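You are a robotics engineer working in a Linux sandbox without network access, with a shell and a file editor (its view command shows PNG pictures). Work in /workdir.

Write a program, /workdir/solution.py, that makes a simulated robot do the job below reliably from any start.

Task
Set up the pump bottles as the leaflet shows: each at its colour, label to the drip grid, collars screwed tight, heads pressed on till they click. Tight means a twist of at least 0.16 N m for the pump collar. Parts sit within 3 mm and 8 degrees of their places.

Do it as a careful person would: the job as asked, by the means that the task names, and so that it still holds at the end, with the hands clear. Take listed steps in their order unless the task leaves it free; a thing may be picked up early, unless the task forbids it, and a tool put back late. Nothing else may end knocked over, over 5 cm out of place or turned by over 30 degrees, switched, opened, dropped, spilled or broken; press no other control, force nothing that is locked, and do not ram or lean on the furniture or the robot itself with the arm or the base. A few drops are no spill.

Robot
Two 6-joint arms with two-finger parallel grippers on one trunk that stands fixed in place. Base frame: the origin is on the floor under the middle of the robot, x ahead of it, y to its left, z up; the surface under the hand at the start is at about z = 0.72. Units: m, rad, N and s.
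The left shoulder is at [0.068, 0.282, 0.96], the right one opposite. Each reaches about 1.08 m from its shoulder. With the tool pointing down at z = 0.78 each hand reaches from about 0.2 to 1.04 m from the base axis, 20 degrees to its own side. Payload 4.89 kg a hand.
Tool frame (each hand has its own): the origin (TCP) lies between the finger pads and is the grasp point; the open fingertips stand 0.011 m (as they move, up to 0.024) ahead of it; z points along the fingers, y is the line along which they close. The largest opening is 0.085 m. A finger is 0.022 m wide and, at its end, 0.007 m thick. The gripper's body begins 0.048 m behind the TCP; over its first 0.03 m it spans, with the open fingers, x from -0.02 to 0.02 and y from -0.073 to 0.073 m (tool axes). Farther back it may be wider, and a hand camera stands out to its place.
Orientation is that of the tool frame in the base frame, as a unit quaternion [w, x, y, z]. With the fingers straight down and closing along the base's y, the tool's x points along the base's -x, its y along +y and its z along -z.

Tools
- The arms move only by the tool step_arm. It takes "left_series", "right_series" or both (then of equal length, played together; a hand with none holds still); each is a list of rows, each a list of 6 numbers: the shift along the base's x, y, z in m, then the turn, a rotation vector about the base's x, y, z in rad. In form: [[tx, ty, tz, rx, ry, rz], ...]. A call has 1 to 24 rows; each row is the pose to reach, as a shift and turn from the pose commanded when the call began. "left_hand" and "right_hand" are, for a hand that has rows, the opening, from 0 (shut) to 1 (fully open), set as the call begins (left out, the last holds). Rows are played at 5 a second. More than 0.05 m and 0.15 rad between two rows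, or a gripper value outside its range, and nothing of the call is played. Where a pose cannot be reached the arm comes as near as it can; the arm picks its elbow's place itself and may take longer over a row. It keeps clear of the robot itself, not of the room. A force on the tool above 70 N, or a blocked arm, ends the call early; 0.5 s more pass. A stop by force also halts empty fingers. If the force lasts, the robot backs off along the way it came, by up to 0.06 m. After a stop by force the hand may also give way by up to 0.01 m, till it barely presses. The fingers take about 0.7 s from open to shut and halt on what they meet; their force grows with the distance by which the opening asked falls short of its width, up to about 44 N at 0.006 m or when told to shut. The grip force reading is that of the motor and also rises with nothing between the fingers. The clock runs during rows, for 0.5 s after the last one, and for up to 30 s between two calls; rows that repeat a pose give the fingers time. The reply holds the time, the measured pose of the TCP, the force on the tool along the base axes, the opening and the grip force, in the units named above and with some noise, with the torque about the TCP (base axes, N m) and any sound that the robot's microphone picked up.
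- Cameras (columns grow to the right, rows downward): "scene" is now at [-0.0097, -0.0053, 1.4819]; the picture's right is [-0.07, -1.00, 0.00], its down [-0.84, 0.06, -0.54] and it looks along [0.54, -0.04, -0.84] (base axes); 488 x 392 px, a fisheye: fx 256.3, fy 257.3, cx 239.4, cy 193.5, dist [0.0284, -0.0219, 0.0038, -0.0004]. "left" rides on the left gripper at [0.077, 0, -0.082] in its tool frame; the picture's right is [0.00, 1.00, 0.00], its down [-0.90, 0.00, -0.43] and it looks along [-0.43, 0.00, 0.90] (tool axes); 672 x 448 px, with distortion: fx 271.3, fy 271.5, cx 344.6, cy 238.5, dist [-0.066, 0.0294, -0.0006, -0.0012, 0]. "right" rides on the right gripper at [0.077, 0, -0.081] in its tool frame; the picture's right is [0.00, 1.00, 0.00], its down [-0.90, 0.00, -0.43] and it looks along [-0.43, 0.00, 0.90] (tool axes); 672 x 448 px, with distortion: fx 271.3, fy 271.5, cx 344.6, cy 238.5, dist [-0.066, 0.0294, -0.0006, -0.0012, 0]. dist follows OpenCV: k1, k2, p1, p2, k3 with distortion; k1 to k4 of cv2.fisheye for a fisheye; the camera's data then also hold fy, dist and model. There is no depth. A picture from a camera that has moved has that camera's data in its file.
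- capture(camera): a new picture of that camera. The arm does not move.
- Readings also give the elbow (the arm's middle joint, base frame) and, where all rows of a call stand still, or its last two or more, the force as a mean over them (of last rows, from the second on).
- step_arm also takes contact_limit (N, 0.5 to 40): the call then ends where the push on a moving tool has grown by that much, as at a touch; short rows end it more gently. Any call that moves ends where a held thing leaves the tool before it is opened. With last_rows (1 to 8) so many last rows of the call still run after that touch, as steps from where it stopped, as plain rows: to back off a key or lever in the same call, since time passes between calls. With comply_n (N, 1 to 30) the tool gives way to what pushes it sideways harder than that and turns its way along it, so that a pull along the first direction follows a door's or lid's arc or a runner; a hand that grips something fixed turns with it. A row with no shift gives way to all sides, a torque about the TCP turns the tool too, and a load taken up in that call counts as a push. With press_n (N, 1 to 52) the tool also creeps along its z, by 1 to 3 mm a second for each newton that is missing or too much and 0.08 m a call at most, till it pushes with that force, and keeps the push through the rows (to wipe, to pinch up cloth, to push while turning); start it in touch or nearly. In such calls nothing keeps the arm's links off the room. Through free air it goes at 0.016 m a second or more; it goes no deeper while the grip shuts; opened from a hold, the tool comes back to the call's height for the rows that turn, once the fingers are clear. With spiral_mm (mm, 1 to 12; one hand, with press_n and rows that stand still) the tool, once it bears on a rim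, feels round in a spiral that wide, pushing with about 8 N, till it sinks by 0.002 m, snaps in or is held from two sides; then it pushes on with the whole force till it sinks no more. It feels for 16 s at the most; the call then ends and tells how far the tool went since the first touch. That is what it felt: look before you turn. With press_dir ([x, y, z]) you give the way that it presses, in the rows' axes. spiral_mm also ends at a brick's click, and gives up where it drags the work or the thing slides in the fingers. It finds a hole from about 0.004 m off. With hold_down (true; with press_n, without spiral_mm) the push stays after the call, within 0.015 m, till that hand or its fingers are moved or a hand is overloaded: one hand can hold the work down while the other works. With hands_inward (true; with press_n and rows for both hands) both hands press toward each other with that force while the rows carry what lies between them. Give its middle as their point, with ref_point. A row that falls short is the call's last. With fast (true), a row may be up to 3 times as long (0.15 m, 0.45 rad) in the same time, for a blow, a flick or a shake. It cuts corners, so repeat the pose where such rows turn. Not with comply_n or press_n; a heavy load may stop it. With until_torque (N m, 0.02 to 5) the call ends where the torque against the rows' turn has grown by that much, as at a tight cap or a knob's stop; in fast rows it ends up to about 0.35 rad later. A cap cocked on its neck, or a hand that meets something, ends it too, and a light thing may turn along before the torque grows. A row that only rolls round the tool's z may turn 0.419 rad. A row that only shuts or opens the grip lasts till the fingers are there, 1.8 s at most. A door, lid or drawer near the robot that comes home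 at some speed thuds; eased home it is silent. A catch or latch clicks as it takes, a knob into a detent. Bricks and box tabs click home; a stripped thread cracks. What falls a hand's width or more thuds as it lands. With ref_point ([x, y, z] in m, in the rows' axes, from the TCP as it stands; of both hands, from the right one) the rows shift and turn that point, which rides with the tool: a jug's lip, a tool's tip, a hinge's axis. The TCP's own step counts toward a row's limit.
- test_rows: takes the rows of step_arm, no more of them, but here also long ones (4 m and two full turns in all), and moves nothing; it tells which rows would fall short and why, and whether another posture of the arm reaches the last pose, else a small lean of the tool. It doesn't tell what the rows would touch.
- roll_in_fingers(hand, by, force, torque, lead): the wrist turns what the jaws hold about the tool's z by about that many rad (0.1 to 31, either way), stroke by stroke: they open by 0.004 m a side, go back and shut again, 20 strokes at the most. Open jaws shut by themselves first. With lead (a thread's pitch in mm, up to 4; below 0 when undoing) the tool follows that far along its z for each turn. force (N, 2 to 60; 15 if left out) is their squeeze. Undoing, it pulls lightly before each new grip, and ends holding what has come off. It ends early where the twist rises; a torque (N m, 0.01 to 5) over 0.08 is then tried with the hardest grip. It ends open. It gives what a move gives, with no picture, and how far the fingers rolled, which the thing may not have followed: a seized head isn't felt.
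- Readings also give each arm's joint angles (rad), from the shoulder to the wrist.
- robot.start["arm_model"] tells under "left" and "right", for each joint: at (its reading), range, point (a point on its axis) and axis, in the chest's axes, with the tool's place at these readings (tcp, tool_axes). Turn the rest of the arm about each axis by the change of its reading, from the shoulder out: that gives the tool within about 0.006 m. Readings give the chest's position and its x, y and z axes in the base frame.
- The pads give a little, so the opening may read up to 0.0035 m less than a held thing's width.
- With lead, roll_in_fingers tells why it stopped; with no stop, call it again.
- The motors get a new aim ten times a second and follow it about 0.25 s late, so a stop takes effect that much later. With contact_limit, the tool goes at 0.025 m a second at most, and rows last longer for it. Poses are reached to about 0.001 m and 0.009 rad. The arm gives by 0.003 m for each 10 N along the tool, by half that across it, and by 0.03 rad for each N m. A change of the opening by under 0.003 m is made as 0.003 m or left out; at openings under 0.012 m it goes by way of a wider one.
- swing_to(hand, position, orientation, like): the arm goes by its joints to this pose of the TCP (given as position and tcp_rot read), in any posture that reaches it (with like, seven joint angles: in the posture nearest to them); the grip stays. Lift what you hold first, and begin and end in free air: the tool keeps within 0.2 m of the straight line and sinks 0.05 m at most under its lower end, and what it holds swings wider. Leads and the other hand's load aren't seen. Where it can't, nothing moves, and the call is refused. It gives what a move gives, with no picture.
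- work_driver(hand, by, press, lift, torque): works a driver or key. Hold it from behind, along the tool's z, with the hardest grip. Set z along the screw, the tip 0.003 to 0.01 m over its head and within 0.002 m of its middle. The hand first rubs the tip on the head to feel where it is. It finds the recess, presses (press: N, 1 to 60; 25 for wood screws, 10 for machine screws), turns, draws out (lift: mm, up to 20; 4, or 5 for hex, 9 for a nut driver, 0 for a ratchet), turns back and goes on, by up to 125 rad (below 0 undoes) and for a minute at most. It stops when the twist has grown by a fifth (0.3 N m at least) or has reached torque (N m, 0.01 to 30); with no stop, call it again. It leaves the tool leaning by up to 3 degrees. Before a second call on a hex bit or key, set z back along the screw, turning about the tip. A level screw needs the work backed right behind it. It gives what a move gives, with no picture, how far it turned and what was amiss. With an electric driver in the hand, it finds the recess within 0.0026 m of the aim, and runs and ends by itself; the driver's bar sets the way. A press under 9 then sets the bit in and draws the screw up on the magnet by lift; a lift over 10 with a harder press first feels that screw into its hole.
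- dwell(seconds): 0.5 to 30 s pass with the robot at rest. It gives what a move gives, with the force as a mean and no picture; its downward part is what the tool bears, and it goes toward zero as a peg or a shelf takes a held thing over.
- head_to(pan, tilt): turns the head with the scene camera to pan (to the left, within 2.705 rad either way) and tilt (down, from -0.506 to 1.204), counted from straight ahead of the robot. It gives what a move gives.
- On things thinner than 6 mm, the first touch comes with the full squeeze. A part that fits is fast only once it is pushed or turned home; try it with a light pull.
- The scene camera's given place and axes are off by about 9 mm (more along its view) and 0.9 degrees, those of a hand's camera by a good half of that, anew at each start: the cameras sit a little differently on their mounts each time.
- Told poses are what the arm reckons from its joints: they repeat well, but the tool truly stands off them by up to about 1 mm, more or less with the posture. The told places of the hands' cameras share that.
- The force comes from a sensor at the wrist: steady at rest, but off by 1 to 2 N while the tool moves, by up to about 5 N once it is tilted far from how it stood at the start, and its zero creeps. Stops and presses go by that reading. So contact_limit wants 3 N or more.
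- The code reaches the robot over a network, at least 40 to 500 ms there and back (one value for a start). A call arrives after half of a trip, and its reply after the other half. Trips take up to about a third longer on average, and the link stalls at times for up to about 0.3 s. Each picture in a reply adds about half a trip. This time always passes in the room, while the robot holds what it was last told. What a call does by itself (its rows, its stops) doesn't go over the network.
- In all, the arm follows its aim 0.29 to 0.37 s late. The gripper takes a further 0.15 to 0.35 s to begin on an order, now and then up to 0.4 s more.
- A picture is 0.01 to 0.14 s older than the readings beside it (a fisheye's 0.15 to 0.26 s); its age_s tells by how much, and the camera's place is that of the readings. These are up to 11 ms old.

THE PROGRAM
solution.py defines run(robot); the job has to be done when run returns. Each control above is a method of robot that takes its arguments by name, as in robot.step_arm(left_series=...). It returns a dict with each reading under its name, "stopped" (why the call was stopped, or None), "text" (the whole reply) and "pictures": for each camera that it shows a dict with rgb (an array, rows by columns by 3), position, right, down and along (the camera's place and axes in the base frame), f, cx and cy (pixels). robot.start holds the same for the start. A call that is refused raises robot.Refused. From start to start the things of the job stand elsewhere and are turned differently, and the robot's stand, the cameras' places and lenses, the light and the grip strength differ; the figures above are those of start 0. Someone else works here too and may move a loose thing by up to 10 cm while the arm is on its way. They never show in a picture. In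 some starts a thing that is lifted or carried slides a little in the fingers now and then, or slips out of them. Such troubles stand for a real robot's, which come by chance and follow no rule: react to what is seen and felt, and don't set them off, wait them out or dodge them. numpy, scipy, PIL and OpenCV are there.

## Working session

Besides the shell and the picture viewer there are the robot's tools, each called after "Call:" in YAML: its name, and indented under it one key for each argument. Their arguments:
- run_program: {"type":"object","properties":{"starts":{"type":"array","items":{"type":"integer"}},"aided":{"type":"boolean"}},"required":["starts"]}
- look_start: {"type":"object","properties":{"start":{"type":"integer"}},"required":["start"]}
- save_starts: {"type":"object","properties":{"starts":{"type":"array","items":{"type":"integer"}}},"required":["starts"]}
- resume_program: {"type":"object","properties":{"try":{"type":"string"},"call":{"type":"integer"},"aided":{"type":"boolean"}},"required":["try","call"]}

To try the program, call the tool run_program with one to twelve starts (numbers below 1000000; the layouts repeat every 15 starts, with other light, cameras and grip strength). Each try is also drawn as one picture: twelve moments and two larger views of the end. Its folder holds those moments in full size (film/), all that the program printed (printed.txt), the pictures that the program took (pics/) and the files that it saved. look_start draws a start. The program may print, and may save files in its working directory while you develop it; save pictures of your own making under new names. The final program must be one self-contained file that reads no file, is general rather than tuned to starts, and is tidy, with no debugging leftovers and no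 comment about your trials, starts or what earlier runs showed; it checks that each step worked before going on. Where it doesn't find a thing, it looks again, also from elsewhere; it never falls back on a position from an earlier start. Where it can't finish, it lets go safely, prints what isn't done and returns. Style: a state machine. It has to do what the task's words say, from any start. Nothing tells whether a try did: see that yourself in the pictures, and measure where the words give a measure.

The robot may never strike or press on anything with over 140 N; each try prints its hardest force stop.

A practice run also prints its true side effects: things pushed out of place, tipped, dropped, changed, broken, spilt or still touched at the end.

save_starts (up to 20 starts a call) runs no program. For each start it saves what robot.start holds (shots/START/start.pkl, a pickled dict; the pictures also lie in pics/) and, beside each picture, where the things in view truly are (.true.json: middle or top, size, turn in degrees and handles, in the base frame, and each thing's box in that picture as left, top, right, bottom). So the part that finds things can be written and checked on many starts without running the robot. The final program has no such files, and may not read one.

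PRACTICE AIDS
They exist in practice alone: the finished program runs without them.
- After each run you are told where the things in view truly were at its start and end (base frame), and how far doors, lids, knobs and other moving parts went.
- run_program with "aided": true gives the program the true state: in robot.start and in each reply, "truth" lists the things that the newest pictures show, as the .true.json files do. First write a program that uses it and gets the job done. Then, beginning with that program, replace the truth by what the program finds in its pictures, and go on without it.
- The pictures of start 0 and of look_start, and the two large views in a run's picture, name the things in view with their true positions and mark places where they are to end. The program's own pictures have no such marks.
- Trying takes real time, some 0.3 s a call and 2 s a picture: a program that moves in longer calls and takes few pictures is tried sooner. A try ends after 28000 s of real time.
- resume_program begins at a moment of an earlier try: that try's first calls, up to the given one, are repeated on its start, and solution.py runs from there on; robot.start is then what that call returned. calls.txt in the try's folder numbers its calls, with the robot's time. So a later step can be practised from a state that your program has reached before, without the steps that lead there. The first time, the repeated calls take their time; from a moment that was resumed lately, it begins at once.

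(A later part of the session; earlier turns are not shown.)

View /workdir/dev/m1.png

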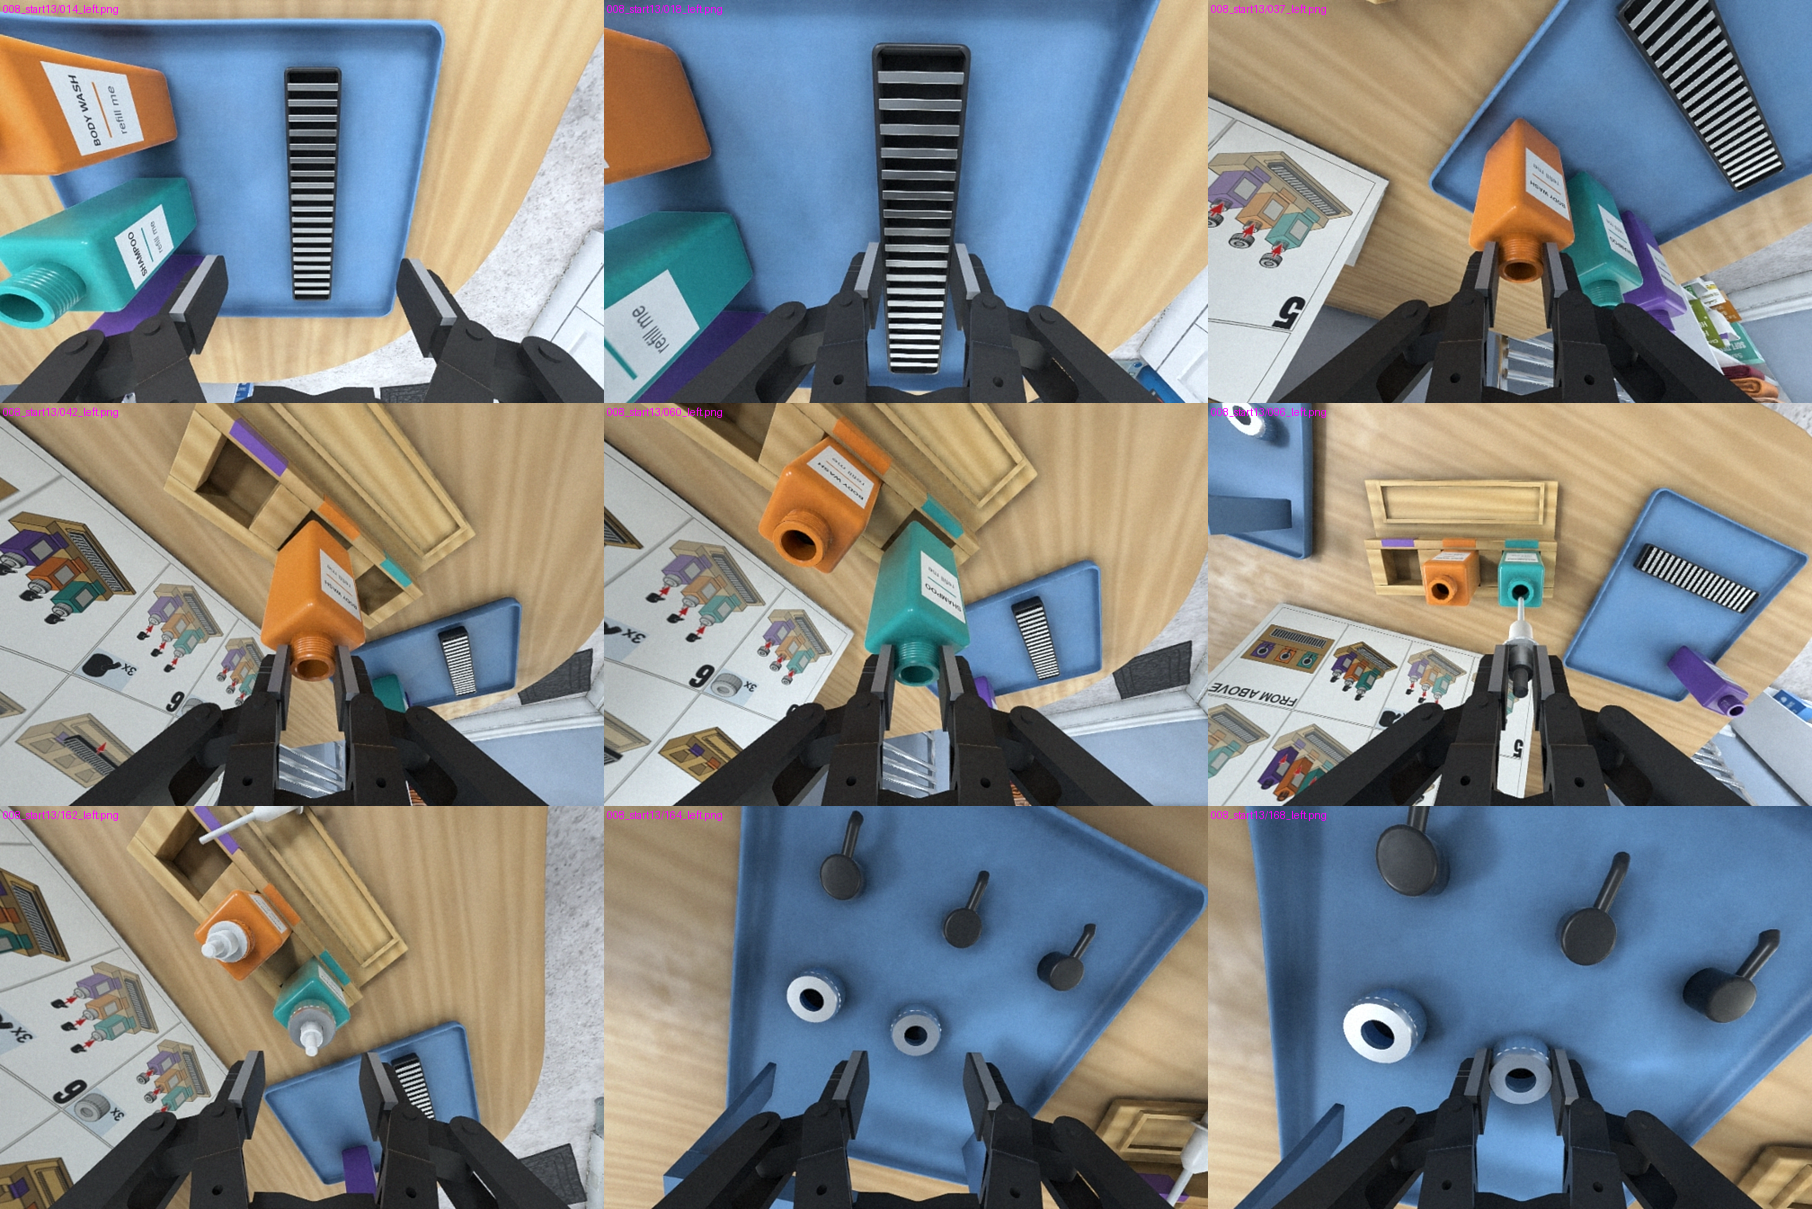

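```bash
cd /workdir && ls -la . src dev runs && cat src/a_geom.py src/b_shapes.py
```

```text
.:
total 64
drwxr-xr-x  8 agent agent  4096 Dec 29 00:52 .
drwxr-xr-x 22 root  root   4096 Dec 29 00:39 ..
drwxr-xr-x  2 agent agent  4096 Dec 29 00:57 dev
drwxr-xr-x  2 agent agent  4096 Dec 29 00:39 pics
drwxr-xr-x  9 agent agent  4096 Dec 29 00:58 runs
drwxr-xr-x 17 agent agent  4096 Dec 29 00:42 shots
-rw-r--r--  1 agent agent 32169 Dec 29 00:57 solution.py
drwxr-xr-x  2 agent agent  4096 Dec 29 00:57 src
drwxr-xr-x  3 agent agent  4096 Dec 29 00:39 start0

dev:
total 24680
drwxr-xr-x 2 agent agent    4096 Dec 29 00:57 .
drwxr-xr-x 8 agent agent    4096 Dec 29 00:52 ..
-rw-r--r-- 1 agent agent    4170 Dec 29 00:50 dims.py
-rw-r--r-- 1 agent agent    9995 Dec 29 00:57 exp1.py
-rw-r--r-- 1 agent agent    1393 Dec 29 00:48 kin.py
-rw-r--r-- 1 agent agent 1408225 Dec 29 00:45 leaf005.png
-rw-r--r-- 1 agent agent 1433103 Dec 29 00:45 leaf007.png
-rw-r--r-- 1 agent agent 1455097 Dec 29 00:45 leaf010.png
-rw-r--r-- 1 agent agent 1393663 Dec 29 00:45 leaf012.png
-rw-r--r-- 1 agent agent 1392432 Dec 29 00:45 leaf014.png
-rw-r--r-- 1 agent agent    1842 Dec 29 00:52 lib.py
-rw-r--r-- 1 agent agent 3426006 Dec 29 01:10 m1.png
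-rw-r--r-- 1 agent agent     278 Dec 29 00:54 m13.pkl
-rw-r--r-- 1 agent agent 3841339 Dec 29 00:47 m2.png
-rw-r--r-- 1 agent agent 3543573 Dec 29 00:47 m3.png
-rw-r--r-- 1 agent agent     849 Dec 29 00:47 mont.py
-rw-r--r-- 1 agent agent 1674956 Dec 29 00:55 o.png
-rw-r--r-- 1 agent agent 1097814 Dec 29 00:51 o2.png
-rw-r--r-- 1 agent agent 4501705 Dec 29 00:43 scenes.png
-rw-r--r-- 1 agent agent     543 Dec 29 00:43 summ.py
-rw-r--r-- 1 agent agent     315 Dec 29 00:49 t1.py
-rw-r--r-- 1 agent agent    1850 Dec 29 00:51 t2.py
-rw-r--r-- 1 agent agent     769 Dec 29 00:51 t3.py
-rw-r--r-- 1 agent agent    1699 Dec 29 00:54 t4.py
-rw-r--r-- 1 agent agent    3548 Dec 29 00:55 t5.py
-rw-r--r-- 1 agent agent    1072 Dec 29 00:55 t6.py
-rw-r--r-- 1 agent agent     621 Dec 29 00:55 t7.py
-rw-r--r-- 1 agent agent    1385 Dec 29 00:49 util.py

runs:
total 36
drwxr-xr-x 9 agent agent 4096 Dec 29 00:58 .
drwxr-xr-x 8 agent agent 4096 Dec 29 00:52 ..
drwxr-xr-x 3 agent agent 4096 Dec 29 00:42 002_start1
drwxr-xr-x 4 agent agent 4096 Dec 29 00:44 003_start0
drwxr-xr-x 4 agent agent 4096 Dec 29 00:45 004_start13
drwxr-xr-x 4 agent agent 4096 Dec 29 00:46 005_start13
drwxr-xr-x 4 agent agent 4096 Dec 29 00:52 006_start13
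drwxr-xr-x 4 agent agent 4096 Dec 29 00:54 007_start13
drwxr-xr-x 4 agent agent 4096 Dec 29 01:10 008_start13

src:
total 32
drwxr-xr-x 2 agent agent 4096 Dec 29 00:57 .
drwxr-xr-x 8 agent agent 4096 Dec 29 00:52 ..
-rw-r--r-- 1 agent agent 7591 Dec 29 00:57 a_geom.py
-rw-r--r-- 1 agent agent 4072 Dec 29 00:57 b_shapes.py
-rw-r--r-- 1 agent agent 7203 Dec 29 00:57 c_view.py
-rw-r--r-- 1 agent agent 3308 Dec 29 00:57 e_arm.py
import itertools

import cv2
import numpy as np
from scipy.spatial.transform import Rotation

MM = 0.001
DEG = np.pi / 180
EX, EY, EZ = np.eye(3)


# ----------------------------------------------------------------------------------------------
# Geometry
# ----------------------------------------------------------------------------------------------

def unit(v):
    return v / np.maximum(np.linalg.norm(v, axis=-1, keepdims=True), 1e-12)


def turn(vector):
    return cv2.Rodrigues(np.asarray(vector, float))[0]


def turn_of(matrix):
    return Rotation.from_matrix(matrix).as_rotvec()


def wrap(angle, period=2 * np.pi):
    return (angle + period / 2) % period - period / 2


class Pose:
    """A rigid frame: origin p and axes R (columns)."""

    def __init__(self, p=(0, 0, 0), R=np.eye(3)):
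        self.p, self.R = np.array(p, float), np.array(R, float)

    @staticmethod
    def upright(x, y, z, yaw=0.0):
        return Pose((x, y, z), turn(EZ * yaw))

    def __matmul__(self, other):
        return Pose(self.at(other.p), self.R @ other.R)

    def inverse(self):
        return Pose(-self.p @ self.R, self.R.T)

    def at(self, local):
        return np.asarray(local, float) @ self.R.T + self.p

    def local(self, points):
        return (np.asarray(points, float) - self.p) @ self.R

    def shifted(self, shift):
        return Pose(self.p + shift, self.R)

    def raised(self, height):
        return self.shifted(EZ * height)

    def turned(self, vector, pivot):
        R = turn(vector)
        return Pose(pivot + R @ (self.p - pivot), R @ self.R)

    def twisted(self, twist):
        """Moved by a twist: the shift of the base's origin, then a rotation vector."""
        spin, at = twist[3:], self.p
        return Pose(at + twist[:3] + np.cross(spin, at), turn(spin) @ self.R)

    @property
    def yaw(self):
        return np.arctan2(self.R[1, 0] - self.R[0, 1], self.R[0, 0] + self.R[1, 1])

    @property
    def lean(self):
        return np.arccos(np.clip(self.R[2, 2], -1, 1))

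    def distance(self, other):
        return np.linalg.norm(self.p - other.p)

    def angle(self, other):
        return np.linalg.norm(turn_of(self.R @ other.R.T))


def slide(direction, spread):
    """A freedom of a fit: a shift along a direction, with its expected spread."""
    return np.r_[direction, 0, 0, 0] * spread


def swing(axis, pivot, spread):
    """A freedom of a fit: a turn about an axis through a pivot, with its expected spread."""
    return np.r_[np.cross(pivot, axis), axis] * spread


# ----------------------------------------------------------------------------------------------
# Shapes: edges to look for, and solids that hide them (given in mm)
# ----------------------------------------------------------------------------------------------

class Shape:
    def __init__(self, spacing=2.0):
        self.spacing = spacing * MM
        self.points, self.tangents, self.facings = np.zeros((3, 0, 3))
        self.radii = np.zeros(0)
        self.solids, self.hollows = [], []
        self.low, self.high = np.full(3, np.inf), np.full(3, -np.inf)

    def _add(self, points, tangents, radius=0.0, facing=(0, 0, 0)):
        self.points = np.vstack([self.points, points])
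        self.tangents = np.vstack([self.tangents, np.broadcast_to(tangents, points.shape)])
        self.facings = np.vstack([self.facings, np.broadcast_to(facing, points.shape)])
        self.radii = np.r_[self.radii, np.full(len(points), radius)]

    def line(self, a, b, radius=0.0, facing=(0, 0, 0)):
        """A sharp edge or, with a radius, the outlines of a rod (of its quarter that faces one way)."""
        a, b = np.array(a) * MM, np.array(b) * MM
        n = max(1, int(np.linalg.norm(b - a) / self.spacing + 0.37))
        points = a + np.outer((np.arange(n) + 1) / (n + 1), b - a)
        for side in ((1, -1) if radius else (0,)):
            self._add(points, unit(b - a), side * radius * MM, facing)

    def rectangle(self, middle, a, b, trim=1.0):
        middle, a, b = (np.array(v, float) for v in (middle, a, b))
        for along, across in ((a, b), (b, a)):
            along = along - unit(along) * trim
            for side in (-1, 1):
                self.line(middle + side * across - along, middle + side * across + along)

    def circle(self, z, radius):
        n = max(16, 4 * int(1.57 * radius * MM / self.spacing + 0.63))
        angle = (np.arange(n) + 0.5) * 2 * np.pi / n
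        c, s = np.cos(angle), np.sin(angle)
        self._add(np.c_[radius * c, radius * s, np.full(n, z)] * MM, np.c_[-s, c, 0 * c])

    def _solid(self, depth, low, high, hollow):
        (self.hollows if hollow else self.solids).append(depth)
        self.low, self.high = np.minimum(self.low, low), np.maximum(self.high, high)

    def block(self, low, high, rounding=0.0, hollow=False):
        low, high, r = np.array(low) * MM, np.array(high) * MM, rounding * MM

        def depth(p):
            q = np.abs(p - (low + high) / 2) - (high - low) / 2 + r
            return r - np.linalg.norm(np.maximum(q, 0), axis=-1) - np.minimum(q.max(-1), 0)
        self._solid(depth, low, high, hollow)

    def rounded_block(self, low, high, rounding):
        """A solid block with its outline."""
        self.block(low, high, rounding)
        middle, half = np.add(low, high) / 2, np.subtract(high, low) / 2 - rounding
        for axis, first, second in itertools.product(range(3), (-1, 1), (-1, 1)):
            facing, along = np.roll([0, first, second], axis), np.eye(3)[axis]
            self.line(middle + (facing - along) * half, middle + (facing + along) * half, rounding, unit(facing))

    def drum(self, z0, z1, radius, hollow=False):
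        z0, z1, r = z0 * MM, z1 * MM, radius * MM

        def depth(p):
            return np.minimum(r - np.hypot(p[..., 0], p[..., 1]), np.minimum(p[..., 2] - z0, z1 - p[..., 2]))
        self._solid(depth, (-r, -r, z0), (r, r, z1), hollow)

    def edges(self, eye):
        """The edge points that show from a point of the shape's own frame, and their directions."""
        sight = eye - self.points
        sight = sight - self.tangents * np.sum(sight * self.tangents, 1, keepdims=True)
        sine = np.clip(np.abs(self.radii) / np.linalg.norm(sight, axis=1), 0, 1)[:, None]
        aside = np.cross(self.tangents, unit(sight)) * np.sign(self.radii)[:, None]
        outward = aside * np.sqrt(1 - sine ** 2) + unit(sight) * sine
        points = self.points + np.abs(self.radii)[:, None] * outward
        shown = np.sum((outward - 0.7 * self.facings) * self.facings, 1) >= 0
        shown &= ~self.hides(points, eye, -0.15 * MM)
        return points[shown], self.tangents[shown]

    def hides(self, points, eye, margin):
        """Which points have this shape, grown by a margin, between them and the eye."""
        ray = eye - points
        ray = np.where(np.abs(ray) < 1e-9, 1e-9, ray)
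        pad = max(margin, 0)
        a, b = (self.low - pad - points) / ray, (self.high + pad - points) / ray
        near, far = np.maximum(np.minimum(a, b).max(1), 0), np.minimum(np.maximum(a, b).min(1), 1)
        crossing = np.flatnonzero(near < far)
        steps = near[crossing, None] + (far - near)[crossing, None] * np.linspace(0, 1, 28) ** 1.6
        p = points[crossing, None] + steps[..., None] * ray[crossing, None]
        depth = np.max([solid(p) for solid in self.solids], axis=0)
        for hollow in self.hollows:
            depth = np.minimum(depth, -hollow(p))
        hidden = np.zeros(len(points), bool)
        hidden[crossing] = depth.max(1) > -margin
        return hidden


# ----------------------------------------------------------------------------------------------
# The things of the job. Each stands on its frame's origin; label, spout and grid face its -y.
# ----------------------------------------------------------------------------------------------

TABLE_Z = 0.720
TRAY_Z = TABLE_Z + 4 * MM
RACK_Z = TABLE_Z + 93 * MM
POCKET_X = (-75.0, 0.0, 75.0)
POCKET_Y = 32.15
GRID_Y = -43.0
STAND_FLOOR = 11.0
STAND_TOP = 40.0
BOTTLE_HEIGHT = 114.0


def stand_shape():
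    s = Shape(4)
    s.block((-117, -2, 0), (117, 69, STAND_TOP))
    s.block((-117, -68.7, 0), (117, 69, STAND_FLOOR))
    s.block((-100.5, GRID_Y - 23.5, 0), (100.5, GRID_Y + 23.5, 16.6))
    s.block((-95.8, GRID_Y - 18.8, STAND_FLOOR), (95.8, GRID_Y + 18.8, 30), hollow=True)
    for x in POCKET_X:
        s.block((x - 23.2, POCKET_Y - 23.2, STAND_FLOOR), (x + 23.2, POCKET_Y + 23.2, 60), hollow=True)
        s.rectangle((x, POCKET_Y, STAND_TOP), (23.2, 0, 0), (0, 23.2, 0))
        s.rectangle((x, 1.87, STAND_TOP + 0.2), (20, 0, 0), (0, 4.27, 0))
        s.line((x - 19, -2.4, 24.4), (x + 19, -2.4, 24.4))
        for side in (-20, 20):
            s.line((x + side, -2.4, 24.4), (x + side, -2.4, STAND_TOP))
    s.line((-117, 69, STAND_TOP), (117, 69, STAND_TOP))
    for side in (-117, 117):
        s.line((side, -2, STAND_TOP), (side, 69, STAND_TOP))
        s.line((side, -68.7, STAND_FLOOR), (side, -2, STAND_FLOOR))
    s.rectangle((0, GRID_Y, 16.6), (95.8, 0, 0), (0, 18.8, 0))
    s.rectangle((0, GRID_Y, 16.6), (100.5, 0, 0), (0, 23.5, 0))
    return s


def grid_shape():
    s = Shape(6)
    s.rounded_block((-95, -18, 0), (95, 18, 14), 1.0)
    for x in np.arange(-9, 10) * 9.32:
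        s.rectangle((x, 0, 14), (2.25, 0, 0), (0, 16, 0))
    return s


def bottle_shape():
    s = Shape(3)
    s.rounded_block((-22.55, -22.55, 0), (22.55, 22.55, 98.2), 5.4)
    s.rectangle((0, -22.7, 64), (16.6, 0, 0), (0, 0, 21.15))
    s.spacing = 1.5 * MM
    s.drum(97, BOTTLE_HEIGHT, 12)
    s.drum(98, 120, 8, hollow=True)
    s.circle(BOTTLE_HEIGHT, 8)
    s.circle(BOTTLE_HEIGHT - 0.3, 12)
    s.line((0, 0, 100), (0, 0, 113), 12)
    return s


def insert_shape():
    """Its origin is under the flange."""
    s = Shape(1.5)
    for bottom, top, radius in ((0, 3, 11.85), (3, 16.2, 7.05), (16.2, 30.3, 3.5)):
        s.drum(bottom, top, radius)
        s.circle(top - (0.8 if bottom == 0 else 0), radius)
        s.line((0, 0, bottom), (0, 0, top), radius)
    s.drum(-30, 0, 7.5)
    s.drum(-84, 0, 2.3)
    s.line((0, 0, -84), (0, 0, -40), 2.3)
    return s


def collar_shape():
    s = Shape(1.5)
    s.drum(0, 17, 15.15)
    s.drum(-1, 30, 7.3, hollow=True)
    s.circle(17, 15.15)
    s.circle(17, 7.3)
    return s


def head_shape():
    s = Shape(1.5)
    s.drum(0, 16, 10.35)
    s.block((-2.8, -29, 10.05), (2.8, 0, 15.65), 2.8)
    s.circle(16, 10.35)
    s.circle(0, 10.35)
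    s.line((0, 0, 0), (0, 0, 16), 10.35)
    s.line((0, -11, 12.85), (0, -25, 12.85), 2.8)
    return s


def fingertip(opening):
    """How far the fingertips stand ahead of the TCP at this opening."""
    link = 57.15 * MM
    return 24.3 * MM - link + np.sqrt(link ** 2 - (opening / 2 - 5.2 * MM) ** 2)


def gripper_shape(opening):
    """In the tool's frame."""
    s = Shape()
    half, tip = opening / 2 / MM, fingertip(opening) / MM
    for side in (-1, 1):
        for width, inner, outer, back, front in ((11, half, half + 7.5, tip - 38, tip),
                                                 (8, half + 1, half + 13.5, tip - 50, tip - 7),
                                                 (19, half + 2, half + 17, tip - 60, tip - 42),
                                                 (19, min(half + 2, half / 2 + 9), 70, tip - 100, tip - 54)):
            s.block((-width, min(side * inner, side * outer), back), (width, max(side * inner, side * outer), front))
    s.block((-30, -40, -130), (30, 40, -68))
    return s


STAND, GRID, BOTTLE = stand_shape(), grid_shape(), bottle_shape()
INSERT, COLLAR, HEAD = insert_shape(), collar_shape(), head_shape()
```

```bash
cd /workdir && cat src/c_view.py src/e_arm.py
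```

```text
# ----------------------------------------------------------------------------------------------
# Pictures, and fitting shapes to their edges
# ----------------------------------------------------------------------------------------------

def told_pose(picture):
    axes = np.column_stack([picture["right"], picture["down"], picture["along"]])
    return Pose(picture["position"], Rotation.from_matrix(axes).as_matrix())


class View:
    """A picture of a hand camera. The mount is the camera's true pose in its told pose."""

    def __init__(self, picture, mount, screens=()):
        self.rgb = np.asarray(picture["rgb"], np.float32)
        self.smooth = cv2.GaussianBlur(self.rgb, (0, 0), 0.6)
        self.told = told_pose(picture)
        self.camera = self.told @ mount
        self.focal = np.array([picture["f"], picture["fy"]])
        self.centre = np.array([picture["cx"], picture["cy"]])
        self.dist = np.array(picture["dist"], float)
        self.size = np.array(self.rgb.shape[1::-1])
        self.screens = list(screens)

    def project(self, points, camera=None):
        local = (camera or self.camera).local(points)
        xy = np.clip(local[..., :2] / np.maximum(local[..., 2:], 1e-4), -3, 3)
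        x, y = xy[..., 0], xy[..., 1]
        k1, k2, p1, p2, k3 = self.dist
        r2 = x * x + y * y
        gain = 1 + r2 * (k1 + r2 * (k2 + r2 * k3))
        bent = np.stack([x * gain + 2 * p1 * x * y + p2 * (r2 + 2 * x * x),
                         y * gain + 2 * p2 * x * y + p1 * (r2 + 2 * y * y)], -1)
        return bent * self.focal + self.centre

    def rays(self, pixels):
        matrix = np.array([[self.focal[0], 0, self.centre[0]], [0, self.focal[1], self.centre[1]], [0, 0, 1]])
        xy = cv2.undistortPoints(np.asarray(pixels, float).reshape(-1, 1, 2), matrix, self.dist)[:, 0]
        return np.c_[xy, np.ones(len(xy))] @ self.camera.R.T

    def on_plane(self, pixels, z):
        rays = self.rays(pixels)
        return self.camera.p + rays * ((z - self.camera.p[2]) / np.minimum(rays[:, 2:], -1e-3))

    def inside(self, pixels, border=3):
        return np.all((pixels >= border) & (pixels <= self.size - 1 - border), axis=-1)

    def sample(self, pixels, image=None):
        image = self.smooth if image is None else image
        flat = np.asarray(pixels, np.float32).reshape(-1, 2)
        padded = np.resize(flat, (len(flat) // 1024 + 1, 1024, 2))
        values = cv2.remap(image, padded, None, cv2.INTER_LINEAR, borderMode=cv2.BORDER_REPLICATE)
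        return values.reshape(-1, *image.shape[2:])[:len(flat)].reshape(*pixels.shape[:-1], *image.shape[2:])

    def sees(self, points, screens=()):
        """Which points lie in the picture with none of the known things before them."""
        seen = self.inside(self.project(points))
        for shape, pose in (*self.screens, *screens):
            seen &= ~shape.hides(pose.local(points), pose.local(self.camera.p), 1.2 * MM)
        return seen

    def outline(self, shape, pose, screens=()):
        """The shape's visible edge points (own frame), their pixels and the edges' normals there."""
        points, tangents = shape.edges(pose.local(self.camera.p))
        keep = self.sees(pose.at(points), screens)
        points, tangents = points[keep], tangents[keep]
        pixels = self.project(pose.at(points))
        along = unit(self.project(pose.at(points + tangents * 1e-4)) - pixels)
        return points, pixels, along[:, ::-1] * (1, -1)

    def find_edges(self, pixels, normals, reach):
        """Offset of the best edge within reach of each pixel along its normal, and its strength."""
        offsets = np.arange(-reach - 1.5, reach + 1.6, 0.5)
        along = normals[:, ::-1] * (1, -1)
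        line = pixels[:, None] + offsets[:, None] * normals[:, None]
        profile = sum(self.sample(line + side * along[:, None]) for side in (-1.2, 0, 1.2)) / 3
        slope = np.linalg.norm(profile[:, 2:] - profile[:, :-2], axis=-1)
        before, here, after = slope[:, :-2], slope[:, 1:-1], slope[:, 2:]
        offsets = offsets[2:-2]
        worth = np.where((here >= before) & (here > after), np.sqrt(here), 0) * np.exp(-0.7 * (offsets / reach) ** 2)
        best = np.arange(len(pixels)), worth.argmax(1)
        curve = np.minimum(before[best] - 2 * here[best] + after[best], -1e-6)
        found = offsets[best[1]] + 0.25 * (before[best] - after[best]) / curve
        strength = np.where(worth[best] > 0, here[best], 0)
        return np.where(strength > 0, found, 0), strength


class Fit:
    """Outcome of a fit: the pose, how many edge points were expected and the share that was found."""

    def __init__(self, pose, mount, count, support, scatter):
        self.pose, self.mount, self.count, self.support, self.scatter = pose, mount, count, support, scatter


def fit_shape(shape, pose, views, freedoms, reaches=(5, 3, 2, 1.5), screens=(), mount_spread=None):
    """Move a shape within its freedoms until its edges lie on those of the pictures.

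    With mount_spread the camera's mount is fitted along with it and the views are updated.
    """
    freedoms = np.array(freedoms)
    n = len(freedoms)
    amounts = np.zeros(n + (0 if mount_spread is None else 6))
    first_mount = views[0].told.inverse() @ views[0].camera

    def poses(x):
        if mount_spread is None:
            return pose.twisted(x[:n] @ freedoms), first_mount
        change = x[n:] * mount_spread
        return pose.twisted(x[:n] @ freedoms), first_mount @ Pose(change[:3], turn(change[3:]))

    def misses(x, matches):
        placed, mount = poses(x)
        return np.concatenate([np.sum((view.project(placed.at(points), view.told @ mount) - found) * normals, 1)
                               for view, points, normals, found in matches])

    for reach in reaches:
        matches, strengths = [], []
        for view in views:
            points, pixels, normals = view.outline(shape, poses(amounts)[0], screens)
            if len(points):
                offsets, strength = view.find_edges(pixels, normals, reach)
                matches.append((view, points, normals, pixels + offsets[:, None] * normals))
                strengths.append(strength)
        if not matches:
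            return Fit(pose, first_mount, 0, 0.0, np.inf)
        strength = np.concatenate(strengths)
        trust = np.clip((strength - 3) / 20, 0, 1)
        miss = misses(amounts, matches)
        slopes = np.column_stack([(misses(amounts + 1e-3 * e, matches) - miss) / 1e-3 for e in np.eye(len(amounts))])
        step = np.zeros(len(amounts))
        for scale in reach * np.array([0.8, 0.6, 0.4, 0.3, 0.25, 0.25]):
            weights = trust / (1 + ((miss + slopes @ step) / scale) ** 2) ** 2
            step = -np.linalg.solve(slopes.T * weights @ slopes + np.eye(len(step)), slopes.T * weights @ miss + amounts)
        amounts = amounts + step
        if mount_spread is not None:
            for view in views:
                view.camera = view.told @ poses(amounts)[1]
    miss = np.abs(misses(amounts, matches))
    good = (miss < 0.8) & (strength > 7)
    return Fit(*poses(amounts), len(miss), good.mean(), np.sqrt(np.mean(miss[good] ** 2)) if good.any() else np.inf)


# ----------------------------------------------------------------------------------------------
# The working arm and its camera
# ----------------------------------------------------------------------------------------------

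FULL_OPENING = 0.085


def tool_axes(heading, tilt=0.0):
    """The tool pointing down, then leant by tilt toward a heading; its camera trails behind."""
    return turn(EZ * heading) @ turn(-EY * tilt) @ np.diag([-1.0, 1.0, -1.0])


class Arm:
    def __init__(self, robot, side):
        self.robot, self.side = robot, side
        self.reply = robot.start
        self.pose = self.measured()
        self.mount = Pose()
        self.told_mounts = []
        self._note_camera(robot.start["pictures"][side])

    def reading(self, name):
        return np.array(self.reply[f"{self.side}_{name}"])

    def measured(self):
        w, x, y, z = self.reading("tcp_rot")
        return Pose(self.reading("position"), Rotation.from_quat([x, y, z, w]).as_matrix())

    @property
    def opening(self):
        return float(self.reading("opening"))

    def _note_camera(self, picture):
        """Average the camera's told place on the tool; it then gives the tool's pose with less noise."""
        told = told_pose(picture)
        self.told_mounts.append(self.measured().inverse() @ told)
        turns = Rotation.from_matrix([m.R for m in self.told_mounts])
        self.told_mount = Pose(np.median([m.p for m in self.told_mounts], 0), turns.mean().as_matrix())
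        self.pose = told @ self.told_mount.inverse()

    def look(self):
        picture = self.robot.capture(camera=self.side)["pictures"][self.side]
        self._note_camera(picture)
        return View(picture, self.mount, [(gripper_shape(self.opening), self.pose)])

    def call(self, control, **arguments):
        self.reply = getattr(self.robot, control)(**arguments)
        self.pose = self.measured()
        return self.reply

    def play(self, poses, opening=None, **options):
        """Play poses as rows; tells whether they ran to their end."""
        for first in range(0, len(poses), 24):
            batch = poses[first:first + 24]
            options[f"{self.side}_series"] = [np.r_[p.p - self.pose.p, turn_of(p.R @ self.pose.R.T)].tolist() for p in batch]
            if opening is not None:
                options[f"{self.side}_hand"] = float(np.clip(opening / FULL_OPENING, 0, 1))
            if self.call("step_arm", **options)["stopped"]:
                return False
            if self.pose.distance(batch[-1]) < 1.5 * MM and "press_n" not in options:
                self.pose = batch[-1]
        return True

    def move(self, *goals, stride=0.04, rest=1, opening=None, **options):
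        """Go through the goals in straight lines, a stride for each row, and rest at the last."""
        poses, start = [], self.pose
        for goal in goals:
            spin = turn_of(goal.R @ start.R.T)
            n = int(max(start.distance(goal) / stride, np.linalg.norm(spin) / 0.14)) + 1
            poses += [Pose(start.p + (goal.p - start.p) * k / n, turn(spin * k / n) @ start.R) for k in range(1, n + 1)]
            start = goal
        return self.play(poses + [start] * rest, opening, **options)

    def set_fingers(self, opening):
        return self.play([self.pose], opening)
```

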